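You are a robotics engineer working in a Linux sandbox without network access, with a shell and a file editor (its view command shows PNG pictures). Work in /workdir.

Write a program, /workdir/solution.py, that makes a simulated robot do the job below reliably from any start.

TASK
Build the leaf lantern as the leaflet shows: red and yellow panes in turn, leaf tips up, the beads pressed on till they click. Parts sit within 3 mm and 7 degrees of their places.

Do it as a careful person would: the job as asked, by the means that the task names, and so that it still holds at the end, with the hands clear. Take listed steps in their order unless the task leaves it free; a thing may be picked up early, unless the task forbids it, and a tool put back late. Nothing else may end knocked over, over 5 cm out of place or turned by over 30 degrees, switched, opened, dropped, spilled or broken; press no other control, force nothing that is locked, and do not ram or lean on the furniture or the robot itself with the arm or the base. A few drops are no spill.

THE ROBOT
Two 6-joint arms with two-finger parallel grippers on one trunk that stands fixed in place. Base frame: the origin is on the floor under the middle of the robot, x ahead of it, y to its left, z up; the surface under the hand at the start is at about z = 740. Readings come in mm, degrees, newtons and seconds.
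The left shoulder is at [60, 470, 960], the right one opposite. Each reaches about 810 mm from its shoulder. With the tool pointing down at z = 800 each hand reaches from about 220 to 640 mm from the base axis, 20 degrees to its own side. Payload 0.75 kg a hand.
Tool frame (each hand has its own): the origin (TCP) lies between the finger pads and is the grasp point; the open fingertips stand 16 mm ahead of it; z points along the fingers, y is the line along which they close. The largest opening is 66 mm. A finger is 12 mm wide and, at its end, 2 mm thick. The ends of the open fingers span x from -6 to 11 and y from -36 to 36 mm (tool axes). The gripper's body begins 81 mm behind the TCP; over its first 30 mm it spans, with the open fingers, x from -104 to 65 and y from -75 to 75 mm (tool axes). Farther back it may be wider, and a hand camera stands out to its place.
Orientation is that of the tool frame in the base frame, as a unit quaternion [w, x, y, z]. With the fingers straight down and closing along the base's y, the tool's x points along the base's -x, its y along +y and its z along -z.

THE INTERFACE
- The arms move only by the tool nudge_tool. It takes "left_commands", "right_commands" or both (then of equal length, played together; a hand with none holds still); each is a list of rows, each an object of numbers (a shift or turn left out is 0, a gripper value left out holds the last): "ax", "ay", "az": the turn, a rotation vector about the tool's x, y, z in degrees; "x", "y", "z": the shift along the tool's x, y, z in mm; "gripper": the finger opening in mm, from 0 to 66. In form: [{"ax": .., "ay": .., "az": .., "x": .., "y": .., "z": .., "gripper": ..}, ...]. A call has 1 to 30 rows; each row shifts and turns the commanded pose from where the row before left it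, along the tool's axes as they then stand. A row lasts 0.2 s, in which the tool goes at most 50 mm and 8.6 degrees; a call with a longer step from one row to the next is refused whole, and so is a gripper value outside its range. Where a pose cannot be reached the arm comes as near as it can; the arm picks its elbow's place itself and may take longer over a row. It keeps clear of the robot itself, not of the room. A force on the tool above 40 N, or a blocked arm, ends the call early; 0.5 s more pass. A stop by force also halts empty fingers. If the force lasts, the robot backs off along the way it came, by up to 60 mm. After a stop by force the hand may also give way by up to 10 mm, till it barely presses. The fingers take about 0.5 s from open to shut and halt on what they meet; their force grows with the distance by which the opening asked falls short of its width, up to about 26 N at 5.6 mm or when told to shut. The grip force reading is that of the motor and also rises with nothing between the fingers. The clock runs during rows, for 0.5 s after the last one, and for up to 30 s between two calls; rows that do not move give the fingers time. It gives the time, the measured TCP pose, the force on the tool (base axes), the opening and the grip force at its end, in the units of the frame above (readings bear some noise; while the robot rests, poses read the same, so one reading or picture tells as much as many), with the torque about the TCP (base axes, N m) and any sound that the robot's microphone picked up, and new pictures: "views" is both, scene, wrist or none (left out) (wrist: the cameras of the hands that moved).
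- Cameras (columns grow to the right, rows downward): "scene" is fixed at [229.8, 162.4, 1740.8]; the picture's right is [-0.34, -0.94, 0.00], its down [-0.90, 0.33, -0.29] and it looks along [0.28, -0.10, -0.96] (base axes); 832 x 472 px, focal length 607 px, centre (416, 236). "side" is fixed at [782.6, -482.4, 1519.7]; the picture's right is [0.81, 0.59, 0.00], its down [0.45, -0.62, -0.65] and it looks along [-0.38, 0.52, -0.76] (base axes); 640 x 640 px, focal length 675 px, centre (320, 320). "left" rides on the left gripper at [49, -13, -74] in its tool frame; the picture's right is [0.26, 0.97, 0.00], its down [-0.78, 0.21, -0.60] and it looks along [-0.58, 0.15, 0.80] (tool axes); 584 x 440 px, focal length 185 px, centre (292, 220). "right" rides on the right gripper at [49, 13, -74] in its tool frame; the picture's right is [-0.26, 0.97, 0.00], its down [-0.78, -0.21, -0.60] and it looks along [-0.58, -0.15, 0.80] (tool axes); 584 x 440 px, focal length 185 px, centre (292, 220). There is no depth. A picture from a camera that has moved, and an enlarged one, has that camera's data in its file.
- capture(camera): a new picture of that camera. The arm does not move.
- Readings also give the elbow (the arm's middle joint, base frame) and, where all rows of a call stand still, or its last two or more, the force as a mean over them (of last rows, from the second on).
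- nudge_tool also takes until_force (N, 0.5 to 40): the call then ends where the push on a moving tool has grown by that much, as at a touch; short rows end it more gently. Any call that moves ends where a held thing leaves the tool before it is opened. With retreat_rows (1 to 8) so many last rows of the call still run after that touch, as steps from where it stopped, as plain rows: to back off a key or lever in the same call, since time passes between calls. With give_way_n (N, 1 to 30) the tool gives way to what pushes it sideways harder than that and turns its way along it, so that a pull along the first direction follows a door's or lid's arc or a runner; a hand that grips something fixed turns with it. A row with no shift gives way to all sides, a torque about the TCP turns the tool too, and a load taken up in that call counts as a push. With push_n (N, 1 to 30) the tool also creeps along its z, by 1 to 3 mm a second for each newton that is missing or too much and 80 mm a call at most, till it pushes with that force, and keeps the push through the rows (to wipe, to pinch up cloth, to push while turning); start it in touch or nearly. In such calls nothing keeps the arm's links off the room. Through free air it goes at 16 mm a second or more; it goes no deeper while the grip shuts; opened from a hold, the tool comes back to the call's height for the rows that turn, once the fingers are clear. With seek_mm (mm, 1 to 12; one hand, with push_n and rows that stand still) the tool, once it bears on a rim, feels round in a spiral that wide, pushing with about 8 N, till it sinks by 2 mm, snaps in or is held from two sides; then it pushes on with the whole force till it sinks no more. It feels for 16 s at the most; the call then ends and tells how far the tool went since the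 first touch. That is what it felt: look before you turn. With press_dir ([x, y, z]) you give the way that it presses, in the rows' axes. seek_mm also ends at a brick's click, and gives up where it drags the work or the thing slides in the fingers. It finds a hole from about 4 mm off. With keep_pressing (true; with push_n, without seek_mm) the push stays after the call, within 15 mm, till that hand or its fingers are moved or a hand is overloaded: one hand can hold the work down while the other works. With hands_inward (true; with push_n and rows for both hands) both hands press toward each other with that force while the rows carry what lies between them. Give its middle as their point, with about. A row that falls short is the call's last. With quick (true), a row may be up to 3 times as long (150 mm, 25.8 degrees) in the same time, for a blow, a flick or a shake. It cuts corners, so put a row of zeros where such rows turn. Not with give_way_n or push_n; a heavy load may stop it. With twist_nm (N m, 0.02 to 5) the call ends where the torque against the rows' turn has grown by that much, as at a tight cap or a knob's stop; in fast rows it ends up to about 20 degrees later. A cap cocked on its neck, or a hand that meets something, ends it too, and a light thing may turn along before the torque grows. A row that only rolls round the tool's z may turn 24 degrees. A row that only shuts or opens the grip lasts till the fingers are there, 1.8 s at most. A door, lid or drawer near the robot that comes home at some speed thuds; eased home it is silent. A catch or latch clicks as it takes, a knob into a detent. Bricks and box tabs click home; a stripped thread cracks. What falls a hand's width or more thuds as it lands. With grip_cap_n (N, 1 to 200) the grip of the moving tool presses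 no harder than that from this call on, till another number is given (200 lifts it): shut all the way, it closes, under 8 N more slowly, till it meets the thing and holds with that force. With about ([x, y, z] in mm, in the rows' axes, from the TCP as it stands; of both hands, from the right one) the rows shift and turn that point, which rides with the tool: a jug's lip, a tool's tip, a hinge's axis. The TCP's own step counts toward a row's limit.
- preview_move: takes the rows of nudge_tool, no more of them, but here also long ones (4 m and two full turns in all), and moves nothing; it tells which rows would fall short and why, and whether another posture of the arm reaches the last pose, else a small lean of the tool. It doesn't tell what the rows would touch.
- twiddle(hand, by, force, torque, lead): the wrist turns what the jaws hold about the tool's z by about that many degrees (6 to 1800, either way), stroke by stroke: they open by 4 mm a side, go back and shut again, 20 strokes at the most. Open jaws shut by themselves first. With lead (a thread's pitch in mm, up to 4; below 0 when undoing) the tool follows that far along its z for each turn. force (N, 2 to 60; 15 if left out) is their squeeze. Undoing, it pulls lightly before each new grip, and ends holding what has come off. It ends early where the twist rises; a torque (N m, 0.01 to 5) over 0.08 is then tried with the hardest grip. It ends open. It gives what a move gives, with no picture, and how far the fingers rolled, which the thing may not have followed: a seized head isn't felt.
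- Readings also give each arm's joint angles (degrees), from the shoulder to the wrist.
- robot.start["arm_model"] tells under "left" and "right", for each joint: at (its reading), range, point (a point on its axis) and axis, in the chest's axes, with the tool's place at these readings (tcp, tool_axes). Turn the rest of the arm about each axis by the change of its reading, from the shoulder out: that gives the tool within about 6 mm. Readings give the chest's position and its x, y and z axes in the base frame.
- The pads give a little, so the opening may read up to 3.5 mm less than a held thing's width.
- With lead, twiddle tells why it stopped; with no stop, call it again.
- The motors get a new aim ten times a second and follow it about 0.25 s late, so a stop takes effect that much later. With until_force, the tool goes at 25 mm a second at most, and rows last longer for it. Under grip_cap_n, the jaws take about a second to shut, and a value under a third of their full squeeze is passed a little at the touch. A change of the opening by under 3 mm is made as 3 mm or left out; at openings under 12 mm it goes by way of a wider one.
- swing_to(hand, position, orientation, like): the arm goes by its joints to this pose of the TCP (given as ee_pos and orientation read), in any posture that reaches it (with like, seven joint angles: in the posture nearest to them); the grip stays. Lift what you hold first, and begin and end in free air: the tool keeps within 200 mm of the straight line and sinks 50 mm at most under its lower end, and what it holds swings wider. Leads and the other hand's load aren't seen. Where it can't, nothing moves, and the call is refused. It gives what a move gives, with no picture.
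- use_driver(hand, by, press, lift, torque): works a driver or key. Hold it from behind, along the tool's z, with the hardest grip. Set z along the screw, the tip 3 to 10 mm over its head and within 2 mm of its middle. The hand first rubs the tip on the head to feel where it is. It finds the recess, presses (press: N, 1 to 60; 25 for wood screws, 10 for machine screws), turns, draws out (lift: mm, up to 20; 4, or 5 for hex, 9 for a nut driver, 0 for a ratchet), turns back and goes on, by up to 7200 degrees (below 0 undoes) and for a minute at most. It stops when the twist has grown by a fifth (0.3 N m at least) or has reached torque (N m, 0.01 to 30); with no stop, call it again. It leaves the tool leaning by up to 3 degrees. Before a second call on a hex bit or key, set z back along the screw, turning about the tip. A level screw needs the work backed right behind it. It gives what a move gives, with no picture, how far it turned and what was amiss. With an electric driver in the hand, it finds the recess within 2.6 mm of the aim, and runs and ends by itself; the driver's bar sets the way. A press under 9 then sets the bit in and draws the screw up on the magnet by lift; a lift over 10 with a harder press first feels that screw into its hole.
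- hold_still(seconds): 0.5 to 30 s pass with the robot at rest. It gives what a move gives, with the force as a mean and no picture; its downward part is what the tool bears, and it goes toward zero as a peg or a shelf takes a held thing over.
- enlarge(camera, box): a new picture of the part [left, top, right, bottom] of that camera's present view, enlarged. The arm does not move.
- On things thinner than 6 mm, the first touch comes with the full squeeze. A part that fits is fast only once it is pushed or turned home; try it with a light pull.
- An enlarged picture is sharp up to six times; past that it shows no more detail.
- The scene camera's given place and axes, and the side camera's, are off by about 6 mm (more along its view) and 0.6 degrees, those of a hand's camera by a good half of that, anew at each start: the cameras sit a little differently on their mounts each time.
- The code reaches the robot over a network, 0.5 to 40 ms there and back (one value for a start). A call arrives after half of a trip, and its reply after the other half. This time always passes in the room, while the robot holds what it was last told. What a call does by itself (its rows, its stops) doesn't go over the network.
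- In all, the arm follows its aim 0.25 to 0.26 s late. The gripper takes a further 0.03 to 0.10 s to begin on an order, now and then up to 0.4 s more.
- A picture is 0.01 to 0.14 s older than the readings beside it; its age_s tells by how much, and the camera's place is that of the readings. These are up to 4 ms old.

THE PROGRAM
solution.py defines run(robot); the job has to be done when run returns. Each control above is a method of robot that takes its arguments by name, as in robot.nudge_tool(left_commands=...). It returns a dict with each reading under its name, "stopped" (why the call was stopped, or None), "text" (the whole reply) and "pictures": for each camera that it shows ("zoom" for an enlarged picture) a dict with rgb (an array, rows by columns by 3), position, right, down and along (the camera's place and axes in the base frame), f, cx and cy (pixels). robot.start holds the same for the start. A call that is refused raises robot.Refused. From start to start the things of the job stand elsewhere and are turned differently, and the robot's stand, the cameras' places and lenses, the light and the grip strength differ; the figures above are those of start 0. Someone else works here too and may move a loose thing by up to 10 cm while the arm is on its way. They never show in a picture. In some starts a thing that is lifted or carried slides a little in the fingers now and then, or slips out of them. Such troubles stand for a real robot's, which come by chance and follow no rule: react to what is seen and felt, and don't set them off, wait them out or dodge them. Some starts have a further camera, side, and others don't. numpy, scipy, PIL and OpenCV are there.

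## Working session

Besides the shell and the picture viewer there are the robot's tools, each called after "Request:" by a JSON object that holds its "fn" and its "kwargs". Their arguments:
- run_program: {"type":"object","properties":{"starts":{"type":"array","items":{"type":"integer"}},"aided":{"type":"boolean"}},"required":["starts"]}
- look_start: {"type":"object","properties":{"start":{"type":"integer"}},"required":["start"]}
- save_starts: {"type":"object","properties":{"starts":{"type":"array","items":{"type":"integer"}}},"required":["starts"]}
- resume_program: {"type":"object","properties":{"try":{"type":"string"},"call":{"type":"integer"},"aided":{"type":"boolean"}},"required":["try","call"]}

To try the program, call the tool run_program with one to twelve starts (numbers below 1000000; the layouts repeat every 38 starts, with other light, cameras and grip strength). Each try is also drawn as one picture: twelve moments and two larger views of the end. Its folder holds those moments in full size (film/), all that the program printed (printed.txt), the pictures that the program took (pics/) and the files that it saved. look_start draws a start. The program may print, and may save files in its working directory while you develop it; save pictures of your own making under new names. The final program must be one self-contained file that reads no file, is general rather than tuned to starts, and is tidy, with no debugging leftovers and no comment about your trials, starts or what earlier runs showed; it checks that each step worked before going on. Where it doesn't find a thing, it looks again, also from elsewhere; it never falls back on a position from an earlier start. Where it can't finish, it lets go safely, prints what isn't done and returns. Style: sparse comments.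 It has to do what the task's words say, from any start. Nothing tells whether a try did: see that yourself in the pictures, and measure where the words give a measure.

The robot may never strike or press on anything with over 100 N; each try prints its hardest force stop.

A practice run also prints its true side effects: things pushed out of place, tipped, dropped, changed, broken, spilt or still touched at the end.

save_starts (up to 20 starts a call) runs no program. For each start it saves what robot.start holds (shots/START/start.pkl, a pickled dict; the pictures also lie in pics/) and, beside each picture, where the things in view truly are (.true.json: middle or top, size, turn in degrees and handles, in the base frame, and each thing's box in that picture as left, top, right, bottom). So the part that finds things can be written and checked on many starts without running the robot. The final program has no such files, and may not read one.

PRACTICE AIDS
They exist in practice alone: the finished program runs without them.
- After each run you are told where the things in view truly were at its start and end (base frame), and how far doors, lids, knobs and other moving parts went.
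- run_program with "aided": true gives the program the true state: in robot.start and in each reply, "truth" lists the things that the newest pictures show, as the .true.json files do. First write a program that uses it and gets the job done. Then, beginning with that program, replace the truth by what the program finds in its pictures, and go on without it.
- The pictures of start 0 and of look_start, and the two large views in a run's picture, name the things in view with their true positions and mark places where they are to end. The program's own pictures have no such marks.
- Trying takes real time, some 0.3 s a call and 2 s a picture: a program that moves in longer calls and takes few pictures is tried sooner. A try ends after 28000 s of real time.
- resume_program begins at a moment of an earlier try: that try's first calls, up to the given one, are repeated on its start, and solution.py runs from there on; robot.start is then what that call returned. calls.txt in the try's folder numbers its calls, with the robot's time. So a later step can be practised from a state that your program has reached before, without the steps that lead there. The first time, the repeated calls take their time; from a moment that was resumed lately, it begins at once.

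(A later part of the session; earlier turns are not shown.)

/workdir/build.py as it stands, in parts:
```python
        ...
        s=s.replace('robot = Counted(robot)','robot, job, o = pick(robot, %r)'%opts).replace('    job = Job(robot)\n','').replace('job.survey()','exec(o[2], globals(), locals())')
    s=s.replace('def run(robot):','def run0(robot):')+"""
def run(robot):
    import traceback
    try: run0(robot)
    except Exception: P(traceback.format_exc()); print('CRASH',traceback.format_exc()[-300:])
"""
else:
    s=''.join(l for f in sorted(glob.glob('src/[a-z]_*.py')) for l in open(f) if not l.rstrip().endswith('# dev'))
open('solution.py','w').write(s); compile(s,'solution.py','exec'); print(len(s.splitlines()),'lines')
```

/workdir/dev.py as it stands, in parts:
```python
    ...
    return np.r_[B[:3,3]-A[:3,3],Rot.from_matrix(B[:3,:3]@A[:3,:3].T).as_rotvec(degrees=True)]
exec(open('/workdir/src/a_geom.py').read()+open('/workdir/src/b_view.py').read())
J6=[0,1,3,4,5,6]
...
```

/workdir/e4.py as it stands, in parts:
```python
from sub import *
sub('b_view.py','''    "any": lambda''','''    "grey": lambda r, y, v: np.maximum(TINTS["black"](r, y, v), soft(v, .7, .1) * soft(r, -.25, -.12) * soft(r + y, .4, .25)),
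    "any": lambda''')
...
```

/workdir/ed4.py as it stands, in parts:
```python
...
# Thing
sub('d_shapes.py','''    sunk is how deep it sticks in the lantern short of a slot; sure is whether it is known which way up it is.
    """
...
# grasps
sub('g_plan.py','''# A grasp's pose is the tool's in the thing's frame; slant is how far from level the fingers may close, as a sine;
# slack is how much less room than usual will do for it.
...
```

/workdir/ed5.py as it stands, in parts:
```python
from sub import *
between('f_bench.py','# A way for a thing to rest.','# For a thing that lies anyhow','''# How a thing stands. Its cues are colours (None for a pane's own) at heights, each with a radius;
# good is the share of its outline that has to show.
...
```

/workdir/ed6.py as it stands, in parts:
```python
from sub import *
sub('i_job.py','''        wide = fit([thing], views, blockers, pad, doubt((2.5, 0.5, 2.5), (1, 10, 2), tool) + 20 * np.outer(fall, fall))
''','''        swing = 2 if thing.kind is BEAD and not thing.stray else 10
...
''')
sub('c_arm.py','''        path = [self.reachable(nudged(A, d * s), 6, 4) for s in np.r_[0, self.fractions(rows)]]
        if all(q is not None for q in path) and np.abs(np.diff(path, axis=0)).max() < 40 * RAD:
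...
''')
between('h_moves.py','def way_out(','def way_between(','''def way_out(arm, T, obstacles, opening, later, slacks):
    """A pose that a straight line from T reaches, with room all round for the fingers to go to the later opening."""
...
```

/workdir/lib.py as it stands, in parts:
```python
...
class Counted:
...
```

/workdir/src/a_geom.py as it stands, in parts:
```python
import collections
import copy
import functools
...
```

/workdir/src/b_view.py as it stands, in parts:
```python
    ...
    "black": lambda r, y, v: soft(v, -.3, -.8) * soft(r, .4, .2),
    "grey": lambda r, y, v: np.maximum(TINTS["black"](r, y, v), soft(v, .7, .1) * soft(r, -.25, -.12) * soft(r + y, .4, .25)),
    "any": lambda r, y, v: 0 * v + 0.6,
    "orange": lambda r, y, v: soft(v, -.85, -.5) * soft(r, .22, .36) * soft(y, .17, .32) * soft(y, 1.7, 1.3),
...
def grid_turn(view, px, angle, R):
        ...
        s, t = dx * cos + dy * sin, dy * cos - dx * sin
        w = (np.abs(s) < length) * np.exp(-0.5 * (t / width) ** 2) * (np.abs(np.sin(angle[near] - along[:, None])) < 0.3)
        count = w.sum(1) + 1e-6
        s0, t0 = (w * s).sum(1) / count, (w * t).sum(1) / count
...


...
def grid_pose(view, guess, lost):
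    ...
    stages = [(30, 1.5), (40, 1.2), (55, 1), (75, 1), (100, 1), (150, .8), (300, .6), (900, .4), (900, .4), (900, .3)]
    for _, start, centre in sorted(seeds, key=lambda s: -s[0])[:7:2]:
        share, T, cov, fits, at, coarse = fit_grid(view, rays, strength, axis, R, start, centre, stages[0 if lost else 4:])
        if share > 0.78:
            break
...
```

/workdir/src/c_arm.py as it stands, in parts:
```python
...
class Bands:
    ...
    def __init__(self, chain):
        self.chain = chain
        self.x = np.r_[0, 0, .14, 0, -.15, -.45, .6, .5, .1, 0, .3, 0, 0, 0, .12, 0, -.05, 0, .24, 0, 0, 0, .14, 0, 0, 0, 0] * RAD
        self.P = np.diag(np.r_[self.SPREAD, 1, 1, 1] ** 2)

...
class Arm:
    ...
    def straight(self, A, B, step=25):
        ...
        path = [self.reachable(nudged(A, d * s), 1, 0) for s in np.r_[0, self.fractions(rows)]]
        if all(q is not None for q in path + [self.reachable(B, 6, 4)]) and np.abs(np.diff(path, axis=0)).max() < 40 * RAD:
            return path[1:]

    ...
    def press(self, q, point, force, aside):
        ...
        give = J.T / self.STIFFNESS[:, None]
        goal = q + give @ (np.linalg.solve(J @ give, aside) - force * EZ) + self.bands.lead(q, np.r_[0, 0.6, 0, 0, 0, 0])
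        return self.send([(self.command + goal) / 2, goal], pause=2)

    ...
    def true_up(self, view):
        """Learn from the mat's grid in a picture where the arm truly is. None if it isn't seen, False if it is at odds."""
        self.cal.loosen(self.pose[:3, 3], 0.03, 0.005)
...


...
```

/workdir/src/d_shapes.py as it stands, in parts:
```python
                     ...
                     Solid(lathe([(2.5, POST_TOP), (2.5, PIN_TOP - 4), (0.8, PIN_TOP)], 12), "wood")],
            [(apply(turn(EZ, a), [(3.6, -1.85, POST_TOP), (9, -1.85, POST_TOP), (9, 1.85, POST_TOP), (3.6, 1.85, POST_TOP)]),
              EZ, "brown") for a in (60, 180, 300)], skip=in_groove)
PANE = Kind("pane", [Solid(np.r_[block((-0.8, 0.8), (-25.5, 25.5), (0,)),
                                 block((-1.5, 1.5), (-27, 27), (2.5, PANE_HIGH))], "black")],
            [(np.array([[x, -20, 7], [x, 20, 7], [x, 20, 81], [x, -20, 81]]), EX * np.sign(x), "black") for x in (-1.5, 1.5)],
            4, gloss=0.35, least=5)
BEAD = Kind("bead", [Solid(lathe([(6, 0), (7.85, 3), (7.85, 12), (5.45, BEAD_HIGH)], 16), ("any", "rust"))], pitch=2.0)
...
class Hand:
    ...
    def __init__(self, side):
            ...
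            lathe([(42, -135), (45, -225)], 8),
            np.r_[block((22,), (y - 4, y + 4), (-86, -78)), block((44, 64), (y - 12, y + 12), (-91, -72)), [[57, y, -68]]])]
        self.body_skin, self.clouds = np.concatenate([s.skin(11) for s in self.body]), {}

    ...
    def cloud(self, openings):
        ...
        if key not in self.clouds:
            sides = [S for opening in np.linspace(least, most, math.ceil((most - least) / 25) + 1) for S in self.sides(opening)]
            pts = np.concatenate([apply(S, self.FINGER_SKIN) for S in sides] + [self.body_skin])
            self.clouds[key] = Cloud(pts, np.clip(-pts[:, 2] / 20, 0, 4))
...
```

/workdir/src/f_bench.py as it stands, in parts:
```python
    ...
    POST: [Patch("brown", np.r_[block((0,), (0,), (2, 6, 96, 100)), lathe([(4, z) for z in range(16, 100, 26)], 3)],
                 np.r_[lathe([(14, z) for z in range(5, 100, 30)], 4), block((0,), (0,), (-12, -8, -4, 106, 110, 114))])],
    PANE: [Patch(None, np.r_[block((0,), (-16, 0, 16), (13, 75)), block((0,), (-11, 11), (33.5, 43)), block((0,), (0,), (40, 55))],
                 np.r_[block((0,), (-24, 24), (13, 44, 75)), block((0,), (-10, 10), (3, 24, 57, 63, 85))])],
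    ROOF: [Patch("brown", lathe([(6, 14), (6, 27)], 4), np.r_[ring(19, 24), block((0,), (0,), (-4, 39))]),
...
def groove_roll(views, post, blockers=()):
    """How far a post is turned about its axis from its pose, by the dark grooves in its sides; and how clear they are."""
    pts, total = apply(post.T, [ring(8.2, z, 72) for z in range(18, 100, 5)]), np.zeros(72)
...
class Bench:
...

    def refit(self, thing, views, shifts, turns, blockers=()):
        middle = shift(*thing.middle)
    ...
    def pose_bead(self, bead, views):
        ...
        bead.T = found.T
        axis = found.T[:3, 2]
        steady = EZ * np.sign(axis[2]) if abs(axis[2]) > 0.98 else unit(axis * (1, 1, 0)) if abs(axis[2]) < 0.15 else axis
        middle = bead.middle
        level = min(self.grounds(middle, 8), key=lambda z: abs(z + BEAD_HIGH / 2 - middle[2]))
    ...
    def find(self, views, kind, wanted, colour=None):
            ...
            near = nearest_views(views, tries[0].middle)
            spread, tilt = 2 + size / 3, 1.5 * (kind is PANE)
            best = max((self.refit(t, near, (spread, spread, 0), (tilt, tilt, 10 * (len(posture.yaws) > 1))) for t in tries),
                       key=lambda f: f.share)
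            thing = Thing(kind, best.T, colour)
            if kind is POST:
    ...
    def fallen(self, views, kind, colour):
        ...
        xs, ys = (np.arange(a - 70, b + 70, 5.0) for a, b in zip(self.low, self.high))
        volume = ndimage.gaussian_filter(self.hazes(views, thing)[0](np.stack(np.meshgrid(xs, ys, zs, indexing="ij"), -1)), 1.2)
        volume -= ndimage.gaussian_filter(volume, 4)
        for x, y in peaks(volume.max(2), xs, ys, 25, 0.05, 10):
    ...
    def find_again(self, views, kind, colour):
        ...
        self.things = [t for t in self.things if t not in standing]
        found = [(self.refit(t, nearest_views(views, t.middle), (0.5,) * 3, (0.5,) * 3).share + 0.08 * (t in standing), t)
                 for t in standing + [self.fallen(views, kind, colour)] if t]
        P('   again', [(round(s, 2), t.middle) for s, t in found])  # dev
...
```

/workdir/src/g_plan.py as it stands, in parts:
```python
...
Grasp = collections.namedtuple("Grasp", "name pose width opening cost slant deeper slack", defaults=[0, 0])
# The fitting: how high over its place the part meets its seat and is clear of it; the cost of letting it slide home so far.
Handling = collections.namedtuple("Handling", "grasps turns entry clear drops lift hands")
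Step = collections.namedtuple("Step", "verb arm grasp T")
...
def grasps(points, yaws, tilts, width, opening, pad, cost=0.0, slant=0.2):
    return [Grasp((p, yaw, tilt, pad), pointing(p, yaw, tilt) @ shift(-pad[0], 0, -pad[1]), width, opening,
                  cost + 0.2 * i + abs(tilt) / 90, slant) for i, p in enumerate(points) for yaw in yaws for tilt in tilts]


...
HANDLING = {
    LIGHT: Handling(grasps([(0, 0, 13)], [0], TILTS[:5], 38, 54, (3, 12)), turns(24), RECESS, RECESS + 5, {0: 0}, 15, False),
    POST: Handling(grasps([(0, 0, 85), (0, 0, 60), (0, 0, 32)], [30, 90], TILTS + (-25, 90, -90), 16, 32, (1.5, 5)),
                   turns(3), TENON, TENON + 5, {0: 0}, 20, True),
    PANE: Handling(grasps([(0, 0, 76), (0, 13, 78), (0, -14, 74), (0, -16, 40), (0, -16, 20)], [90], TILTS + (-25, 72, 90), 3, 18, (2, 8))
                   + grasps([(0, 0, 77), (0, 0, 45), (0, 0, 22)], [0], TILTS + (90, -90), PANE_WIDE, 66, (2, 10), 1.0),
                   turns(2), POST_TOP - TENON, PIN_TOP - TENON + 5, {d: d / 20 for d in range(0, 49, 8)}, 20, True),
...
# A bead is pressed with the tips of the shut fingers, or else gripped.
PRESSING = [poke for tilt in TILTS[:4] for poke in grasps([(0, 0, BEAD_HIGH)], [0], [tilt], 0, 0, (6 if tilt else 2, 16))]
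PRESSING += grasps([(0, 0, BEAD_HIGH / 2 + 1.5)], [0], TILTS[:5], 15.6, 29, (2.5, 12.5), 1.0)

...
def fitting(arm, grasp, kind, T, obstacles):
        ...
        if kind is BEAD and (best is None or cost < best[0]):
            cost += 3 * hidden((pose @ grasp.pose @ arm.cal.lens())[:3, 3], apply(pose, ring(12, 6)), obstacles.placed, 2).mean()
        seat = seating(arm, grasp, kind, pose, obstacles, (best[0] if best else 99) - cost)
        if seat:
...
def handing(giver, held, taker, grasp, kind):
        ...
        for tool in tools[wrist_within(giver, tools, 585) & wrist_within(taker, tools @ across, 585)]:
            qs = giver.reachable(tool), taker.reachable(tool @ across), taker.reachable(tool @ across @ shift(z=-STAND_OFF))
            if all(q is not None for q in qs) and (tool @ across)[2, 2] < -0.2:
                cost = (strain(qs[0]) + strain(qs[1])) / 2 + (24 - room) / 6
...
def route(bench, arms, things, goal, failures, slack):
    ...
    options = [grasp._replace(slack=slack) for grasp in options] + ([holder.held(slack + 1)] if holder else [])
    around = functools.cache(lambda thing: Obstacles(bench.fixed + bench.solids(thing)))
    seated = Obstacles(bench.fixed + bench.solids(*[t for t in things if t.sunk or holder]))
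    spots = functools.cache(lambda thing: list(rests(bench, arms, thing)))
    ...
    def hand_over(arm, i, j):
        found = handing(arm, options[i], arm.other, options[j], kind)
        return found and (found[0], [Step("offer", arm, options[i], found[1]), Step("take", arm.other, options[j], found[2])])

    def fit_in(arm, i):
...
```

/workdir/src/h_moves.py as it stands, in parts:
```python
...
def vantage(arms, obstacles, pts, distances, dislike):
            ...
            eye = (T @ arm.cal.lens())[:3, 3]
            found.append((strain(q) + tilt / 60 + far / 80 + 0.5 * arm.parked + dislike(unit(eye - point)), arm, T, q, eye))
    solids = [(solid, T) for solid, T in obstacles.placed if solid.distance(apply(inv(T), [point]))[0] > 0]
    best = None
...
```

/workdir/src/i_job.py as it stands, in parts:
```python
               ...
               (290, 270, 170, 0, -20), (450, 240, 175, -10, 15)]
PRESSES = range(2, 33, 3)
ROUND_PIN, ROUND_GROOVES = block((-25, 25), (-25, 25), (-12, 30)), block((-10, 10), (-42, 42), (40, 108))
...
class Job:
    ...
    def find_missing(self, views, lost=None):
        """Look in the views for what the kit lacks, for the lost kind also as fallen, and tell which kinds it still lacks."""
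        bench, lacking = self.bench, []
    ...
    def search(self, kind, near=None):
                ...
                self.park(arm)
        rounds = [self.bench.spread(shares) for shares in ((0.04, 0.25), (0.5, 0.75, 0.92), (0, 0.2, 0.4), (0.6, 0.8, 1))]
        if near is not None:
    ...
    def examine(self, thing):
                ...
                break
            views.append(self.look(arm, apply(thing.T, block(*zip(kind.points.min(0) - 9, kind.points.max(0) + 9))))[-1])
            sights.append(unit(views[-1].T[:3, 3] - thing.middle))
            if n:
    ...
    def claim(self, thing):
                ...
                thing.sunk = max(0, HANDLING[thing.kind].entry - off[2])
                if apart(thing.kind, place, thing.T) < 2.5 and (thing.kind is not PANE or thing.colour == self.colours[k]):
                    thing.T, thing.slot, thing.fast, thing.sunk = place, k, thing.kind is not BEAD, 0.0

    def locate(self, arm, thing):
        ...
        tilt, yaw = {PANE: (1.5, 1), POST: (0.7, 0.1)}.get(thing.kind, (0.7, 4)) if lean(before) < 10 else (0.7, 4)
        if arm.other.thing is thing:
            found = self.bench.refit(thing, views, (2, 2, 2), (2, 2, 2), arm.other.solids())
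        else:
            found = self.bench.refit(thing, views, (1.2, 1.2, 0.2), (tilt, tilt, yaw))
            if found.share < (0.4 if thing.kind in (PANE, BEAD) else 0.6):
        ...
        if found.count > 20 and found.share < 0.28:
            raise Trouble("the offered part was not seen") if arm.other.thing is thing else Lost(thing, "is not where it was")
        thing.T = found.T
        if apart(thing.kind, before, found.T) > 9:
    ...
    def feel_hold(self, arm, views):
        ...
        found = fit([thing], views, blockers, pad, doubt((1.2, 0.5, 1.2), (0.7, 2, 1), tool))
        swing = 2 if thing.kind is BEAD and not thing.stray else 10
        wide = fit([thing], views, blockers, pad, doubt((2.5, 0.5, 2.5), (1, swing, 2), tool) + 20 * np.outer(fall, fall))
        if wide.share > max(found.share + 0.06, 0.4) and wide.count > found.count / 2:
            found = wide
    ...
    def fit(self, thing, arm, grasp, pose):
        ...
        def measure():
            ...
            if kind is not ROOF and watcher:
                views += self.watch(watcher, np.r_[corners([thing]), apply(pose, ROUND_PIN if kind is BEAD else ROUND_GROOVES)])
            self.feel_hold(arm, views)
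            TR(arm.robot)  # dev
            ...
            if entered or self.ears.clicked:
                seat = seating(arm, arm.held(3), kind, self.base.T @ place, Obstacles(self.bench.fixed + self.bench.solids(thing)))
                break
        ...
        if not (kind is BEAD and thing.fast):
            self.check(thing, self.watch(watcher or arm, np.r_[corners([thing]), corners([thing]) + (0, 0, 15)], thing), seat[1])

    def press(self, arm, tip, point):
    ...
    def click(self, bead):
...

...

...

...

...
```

```bash
cd /workdir; cp -r src src_bak10; cat > ed7.py <<'E'
from sub import *
sub('a_geom.py','import collections\nimport copy','''"""Builds the leaf lantern: tea light, posts, panes, roof, beads.

The hand cameras see the grid of the cutting mat, which tells where each hand truly is; all poses are over that mat.
The parts are found by fitting their outlines to the pictures. Each step is planned from the present state, and checked.
"""
import collections
import copy''')
sub('b_view.py','''np.maximum(TINTS["black"](r, y, v), soft(v, .7, .1) * soft(r, -.25, -.12) * soft(r + y, .4, .25)),''',
'''np.maximum(TINTS["black"](r, y, v),
                                       soft(v, .7, .1) * soft(r, -.25, -.12) * soft(r + y, .4, .25)),''')
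sub('b_view.py','''        w = (np.abs(s) < length) * np.exp(-0.5 * (t / width) ** 2) * (np.abs(np.sin(angle[near] - along[:, None])) < 0.3)
''','''        parallel = np.abs(np.sin(angle[near] - along[:, None])) < 0.3
        w = (np.abs(s) < length) * np.exp(-0.5 * (t / width) ** 2) * parallel
''')
sub('b_view.py','''    for _, start, centre in sorted(seeds, key=lambda s: -s[0])[:7:2]:
        share, T, cov, fits, at, coarse = fit_grid(view, rays, strength, axis, R, start, centre, stages[0 if lost else 4:])
''','''    stages = stages if lost else stages[4:]
    for _, start, centre in sorted(seeds, key=lambda s: -s[0])[:7:2]:
        share, T, cov, fits, at, coarse = fit_grid(view, rays, strength, axis, R, start, centre, stages)
''')
sub('c_arm.py','''np.r_[0, 0, .14, 0, -.15, -.45, .6, .5, .1, 0, .3, 0, 0, 0, .12, 0, -.05, 0, .24, 0, 0, 0, .14, 0, 0, 0, 0] * RAD''',
'''np.r_[0, 0, .14, 0, -.15, -.45, .6, .5, .1, 0, .3, 0,
                       0, 0, .12, 0, -.05, 0, .24, 0, 0, 0, .14, 0, 0, 0, 0] * RAD''')
sub('c_arm.py','''        if all(q is not None for q in path + [self.reachable(B, 6, 4)]) and np.abs(np.diff(path, axis=0)).max() < 40 * RAD:
''','''        within = all(q is not None for q in path + [self.reachable(B, 6, 4)])
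        if within and np.abs(np.diff(path, axis=0)).max() < 40 * RAD:
''')
sub('c_arm.py','''        goal = q + give @ (np.linalg.solve(J @ give, aside) - force * EZ) + self.bands.lead(q, np.r_[0, 0.6, 0, 0, 0, 0])
''','''        lead = self.bands.lead(q, np.r_[0, 0.6, 0, 0, 0, 0])
        goal = q + give @ (np.linalg.solve(J @ give, aside) - force * EZ) + lead
''')
sub('c_arm.py','''Learn from the mat's grid in a picture where the arm truly is. None if it isn't seen, False if it is at odds.''','''Learn from the mat's grid where the arm truly is. None if it isn't seen, False if it is at odds.''')
sub('d_shapes.py','''            [(apply(turn(EZ, a), [(3.6, -1.85, POST_TOP), (9, -1.85, POST_TOP), (9, 1.85, POST_TOP), (3.6, 1.85, POST_TOP)]),
''','''            [(apply(turn(EZ, a), [(x, y, POST_TOP) for x, y in ((3.6, -1.85), (9, -1.85), (9, 1.85), (3.6, 1.85))]),
''')
sub('d_shapes.py','''EX * np.sign(x), "black") for x in (-1.5, 1.5)],
            4, gloss''','''EX * np.sign(x), "black")
             for x in (-1.5, 1.5)], 4, gloss''')
sub('d_shapes.py','''block((44, 64), (y - 12, y + 12), (-91, -72)), [[57, y, -68]]])]''','''block((44, 64), (y - 12, y + 12), (-91, -72)),
                  [[57, y, -68]]])]''')
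sub('d_shapes.py','''            sides = [S for opening in np.linspace(least, most, math.ceil((most - least) / 25) + 1) for S in self.sides(opening)]
''','''            between = np.linspace(least, most, math.ceil((most - least) / 25) + 1)
            sides = [S for opening in between for S in self.sides(opening)]
''')
sub('f_bench.py','''range(5, 100, 30)], 4), block((0,), (0,), (-12''','''range(5, 100, 30)], 4),
                       block((0,), (0,), (-12''')
sub('f_bench.py','''(33.5, 43)), block((0,), (0,), (40, 55))],''','''(33.5, 43)),
                             block((0,), (0,), (40, 55))],''')
sub('f_bench.py','''How far a post is turned about its axis from its pose, by the dark grooves in its sides; and how clear they are.''','''How far a post is turned about its axis from its pose, by its dark grooves; and how clear they are.''')
sub('f_bench.py','''        axis = found.T[:3, 2]
        steady = EZ * np.sign(axis[2]) if abs(axis[2]) > 0.98 else unit(axis * (1, 1, 0)) if abs(axis[2]) < 0.15 else axis
''','''        axis = steady = found.T[:3, 2]
        if abs(axis[2]) > 0.98:
            steady = EZ * np.sign(axis[2])
        elif abs(axis[2]) < 0.15:
            steady = unit(axis * (1, 1, 0))
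''')
sub('f_bench.py','''            spread, tilt = 2 + size / 3, 1.5 * (kind is PANE)
            best = max((self.refit(t, near, (spread, spread, 0), (tilt, tilt, 10 * (len(posture.yaws) > 1))) for t in tries),
                       key=lambda f: f.share)
''','''            spread, tilt, yaw = 2 + size / 3, 1.5 * (kind is PANE), 10 * (len(posture.yaws) > 1)
            fits = [self.refit(t, near, (spread, spread, 0), (tilt, tilt, yaw)) for t in tries]
            best = max(fits, key=lambda f: f.share)
''')
sub('f_bench.py','''        volume = ndimage.gaussian_filter(self.hazes(views, thing)[0](np.stack(np.meshgrid(xs, ys, zs, indexing="ij"), -1)), 1.2)
''','''        cells = np.stack(np.meshgrid(xs, ys, zs, indexing="ij"), -1)
        volume = ndimage.gaussian_filter(self.hazes(views, thing)[0](cells), 1.2)
''')
sub('f_bench.py','''        found = [(self.refit(t, nearest_views(views, t.middle), (0.5,) * 3, (0.5,) * 3).share + 0.08 * (t in standing), t)
''','''        near = (0.5, 0.5, 0.5)
        found = [(self.refit(t, nearest_views(views, t.middle), near, near).share + 0.08 * (t in standing), t)
''')
sub('g_plan.py','''# The fitting: how high over its place the part meets its seat and is clear of it; the cost of letting it slide home so far.
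''','''# entry and clear: how high over its place a part meets its seat and is clear of it; drops: the cost of letting it
# slide home so far; lift: how far it is drawn from its holder; hands: whether it can go from hand to hand.
''')
sub('g_plan.py','''slant) for i, p in enumerate(points) for yaw''','''slant)
            for i, p in enumerate(points) for yaw''')
sub('g_plan.py','''54, (3, 12)), turns(24), RECESS''','''54, (3, 12)),
                    turns(24), RECESS''')
sub('g_plan.py','''(0, -16, 20)], [90], TILTS + (-25''','''(0, -16, 20)], [90],
                          TILTS + (-25''')
sub('g_plan.py','''PRESSING = [poke for tilt in TILTS[:4] for poke in''','''PRESSING = [poke for tilt in TILTS[:4]
            for poke in''')
sub('g_plan.py','''            cost += 3 * hidden((pose @ grasp.pose @ arm.cal.lens())[:3, 3], apply(pose, ring(12, 6)), obstacles.placed, 2).mean()
''','''            eye = (pose @ grasp.pose @ arm.cal.lens())[:3, 3]
            cost += 3 * hidden(eye, apply(pose, ring(12, 6)), obstacles.placed, 2).mean()
''')
sub('g_plan.py','''            qs = giver.reachable(tool), taker.reachable(tool @ across), taker.reachable(tool @ across @ shift(z=-STAND_OFF))
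''','''            qs = [giver.reachable(tool)] + [taker.reachable(tool @ across @ shift(z=-back)) for back in (0, STAND_OFF)]
''')
sub('g_plan.py','''found[1]), Step("take", arm.other''','''found[1]),
                                     Step("take", arm.other''')
sub('h_moves.py','''            found.append((strain(q) + tilt / 60 + far / 80 + 0.5 * arm.parked + dislike(unit(eye - point)), arm, T, q, eye))
''','''            cost = strain(q) + tilt / 60 + far / 80 + 0.5 * arm.parked + dislike(unit(eye - point))
            found.append((cost, arm, T, q, eye))
''')
sub('i_job.py','''Look in the views for what the kit lacks, for the lost kind also as fallen, and tell which kinds it still lacks.''','''Look in the views for what the kit lacks, for the lost kind also as fallen; tell what it still lacks.''')
sub('i_job.py','''[self.bench.spread(shares) for shares in ((0.04, 0.25), (0.5, 0.75, 0.92), (0, 0.2, 0.4), (0.6, 0.8, 1))]''','''[self.bench.spread(shares) for shares in SEARCHES]''')
sub('i_job.py','''PRESSES = range''','''SEARCHES = [(0.04, 0.25), (0.5, 0.75, 0.92), (0, 0.2, 0.4), (0.6, 0.8, 1)]
PRESSES = range''')
sub('i_job.py','''            views.append(self.look(arm, apply(thing.T, block(*zip(kind.points.min(0) - 9, kind.points.max(0) + 9))))[-1])
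''','''            box = block(*zip(kind.points.min(0) - 9, kind.points.max(0) + 9))
            views.append(self.look(arm, apply(thing.T, box))[-1])
''')
sub('i_job.py','''                if apart(thing.kind, place, thing.T) < 2.5 and (thing.kind is not PANE or thing.colour == self.colours[k]):
''','''                belongs = thing.kind is not PANE or thing.colour == self.colours[k]
                if belongs and apart(thing.kind, place, thing.T) < 2.5:
''')
sub('i_job.py','''            raise Trouble("the offered part was not seen") if arm.other.thing is thing else Lost(thing, "is not where it was")
''','''            if arm.other.thing is thing:
                raise Trouble("the offered part was not seen")
            raise Lost(thing, "is not where it was")
''')
sub('i_job.py','''        swing = 2 if thing.kind is BEAD and not thing.stray else 10
        wide = fit([thing], views, blockers, pad, doubt((2.5, 0.5, 2.5), (1, swing, 2), tool) + 20 * np.outer(fall, fall))
''','''        slipped = doubt((2.5, 0.5, 2.5), (1, 2.5 if thing.kind is BEAD else 10, 2), tool) + 20 * np.outer(fall, fall)
        wide = fit([thing], views, blockers, pad, slipped)
''')
sub('i_job.py','''                views += self.watch(watcher, np.r_[corners([thing]), apply(pose, ROUND_PIN if kind is BEAD else ROUND_GROOVES)])
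''','''                around = apply(pose, ROUND_PIN if kind is BEAD else ROUND_GROOVES)
                views += self.watch(watcher, np.r_[corners([thing]), around])
''')
sub('i_job.py','''seating(arm, arm.held(3), kind, self.base.T @ place, Obstacles(self.bench.fixed + self.bench.solids(thing)))''','''seating(arm, arm.held(3), kind, self.base.T @ place, self.bench.obstacles(thing))''')
sub('i_job.py','''Obstacles(self.bench.fixed + self.bench.solids(bead))''','''self.bench.obstacles(bead)''')
sub('i_job.py','''Obstacles(self.bench.fixed + self.bench.solids(thing))''','''self.bench.obstacles(thing)''')
sub('g_plan.py','''functools.cache(lambda thing: Obstacles(bench.fixed + bench.solids(thing)))''','''functools.cache(bench.obstacles)''')
sub('g_plan.py','''Obstacles(bench.fixed + bench.solids(*[t for t in things if t.sunk or holder]))''','''bench.obstacles(*[t for t in things if t.sunk or holder])''')
sub('f_bench.py','''    def refit(self''','''    def obstacles(self, *but):
        return Obstacles(self.fixed + self.solids(*but))

    def refit(self''')
sub('i_job.py','''            self.check(thing, self.watch(watcher or arm, np.r_[corners([thing]), corners([thing]) + (0, 0, 15)], thing), seat[1])
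''','''            pts = np.r_[corners([thing]), corners([thing]) + (0, 0, 15)]
            self.check(thing, self.watch(watcher or arm, pts, thing), seat[1])
''')
sub('i_job.py','''        ways = [(found[0] + grasp.cost + arm.parked / 2 + 2 * self.failures["click", arm, grasp.name], arm, grasp, found[1])
                for arm in self.arms for grasp in PRESSING if (found := taking(arm, grasp, BEAD, bead.T, obstacles, 15))]
''','''        ways = []
        for arm, grasp in itertools.product(self.arms, PRESSING):
            if found := taking(arm, grasp, BEAD, bead.T, obstacles, 15):
                cost = found[0] + grasp.cost + arm.parked / 2 + 2 * self.failures["click", arm, grasp.name]
                ways.append((cost, arm, grasp, found[1]))
''')
sub('i_job.py','''        aboard = [t for t in things if t.middle[2] > BASE_TOP and np.hypot(*(t.middle - self.base.middle)[:2]) < BASE.radius]
''','''        aboard = [t for t in things
                  if t.middle[2] > BASE_TOP and np.hypot(*(t.middle - self.base.middle)[:2]) < BASE.radius]
''')
sub('i_job.py','''        return min((sum(self.costs.get(pair, 10) for pair in zip(order, slots)) for order in itertools.permutations(panes)))
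''','''        orders = itertools.permutations(panes)
        return min(sum(self.costs.get(pair, 10) for pair in zip(order, slots)) for order in orders)
''')
sub('i_job.py','''if kind is PANE else 0 for thing in loose}''','''if kind is PANE else 0
                  for thing in loose}''')
sub('i_job.py','''                if all(arm.reachable(T) is not None for T in poses) and room(arm, raised(tool, 5), obstacles, grasp.opening) > 4:
''','''                within = all(arm.reachable(T) is not None for T in poses)
                if within and room(arm, raised(tool, 5), obstacles, grasp.opening) > 4:
''')
sub('i_job.py','''            except (Trouble, Defeat) as trouble:
                print("While''','''            except (Trouble, Defeat, arm.robot.Refused) as trouble:
                print("While''')
sub('i_job.py','''        return ", ".join("%d x %s"''','''        counts[BEAD] = max(counts[BEAD], 6 - self.ears.beads_on)
        return ", ".join("%d x %s"''')
open('/workdir/src/z_main.py','w').write('''

def run(robot):
    robot = Counted(robot)  # dev
    job = Job(robot)
    try:
        job.survey()
        checkpoint(robot, job, 'survey')  # dev
        job.build()
        report = "The lantern is built."
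    except (Trouble, Defeat, robot.Refused) as problem:
        report = "Stopped: %s. Not fitted: %s." % (problem, job.undone())
    job.finish()
    P(report); TR(robot, 'end'); checkpoint(robot, job, 'end')  # dev
    print(report)
''')
E
python3 ed7.py; python3 build.py; python3 lint.py; awk 'length>120' solution.py
```

```text
2473 lines
unused top: []
unused attrs: []
unused in offer ['grasp']
undefined: []
long lines []
dev words []
```

```bash
cd /workdir; cat > t52.py <<'E'
from lib import *
job=restore(None,'runs/036_start171/ck_1146.pkl')
a=job.arms[1]
obs=job.obstacles(a)
A=way_out(a,a.pose,obs,a.width,a.width,(0,3,6,12))
print(gap(a.pose,A)/DEG, np.degrees(a.straight(a.pose,A)))
T=pointing((280,-440,270),20)
B=way_out(a,T,obs,a.width,a.width,(0,3))
print(np.degrees(way_between(a,A,B,obs,(a.width,a.width)))[::3])
f=job.plan(job.loose(BEAD,job.slot),BEAD,job.slot); print(f[2],[(s.verb,s.arm.side,s.grasp.name) for s in f[1]])
E
python3 t52.py
```

```text
[ 0.  0. 18.  0.  0.  0.] [[ 57.78  41.88  72.5   15.93   6.76 -19.27]
 [ 57.77  41.35  72.24  14.28   7.52 -17.6 ]]
[[ 56.95  40.35  73.    14.06   8.68 -17.58]
 [ 50.39  32.35  79.04  12.29  17.98 -17.41]
 [ 43.    23.34  85.85  10.31  28.43 -17.22]
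 [ 35.62  14.34  92.65   8.33  38.88 -17.03]
 [ 28.23   5.34  99.45   6.35  49.34 -16.84]
 [ 20.85  -3.67 106.25   4.36  59.79 -16.65]
 [ 13.46 -12.67 113.05   2.38  70.25 -16.45]
 [  6.49 -21.17 119.48   0.51  80.12 -16.27]]
Traceback (most recent call last):
  File "/workdir/t52.py", line 10, in <module>
    f=job.plan(job.loose(BEAD,job.slot),BEAD,job.slot); print(f[2],[(s.verb,s.arm.side,s.grasp.name) for s in f[1]])
                                                              ~^^^
TypeError: 'NoneType' object is not subscriptable
```

```bash
cd /workdir; sed -i 's/ck_1146/ck_1145/' t52.py; python3 t52.py | tail -1; python3 build.py; python3 lint.py; cp solution.py clean_v1.py; cp -r src src_bak11
```

```text
6.368341837542034 [('fit', 'right', ((0, 0, 7.9), 0, 45, (2.5, 12.5)))]
2473 lines
unused top: []
unused attrs: []
unused in offer ['grasp']
undefined: []
long lines []
dev words []
```

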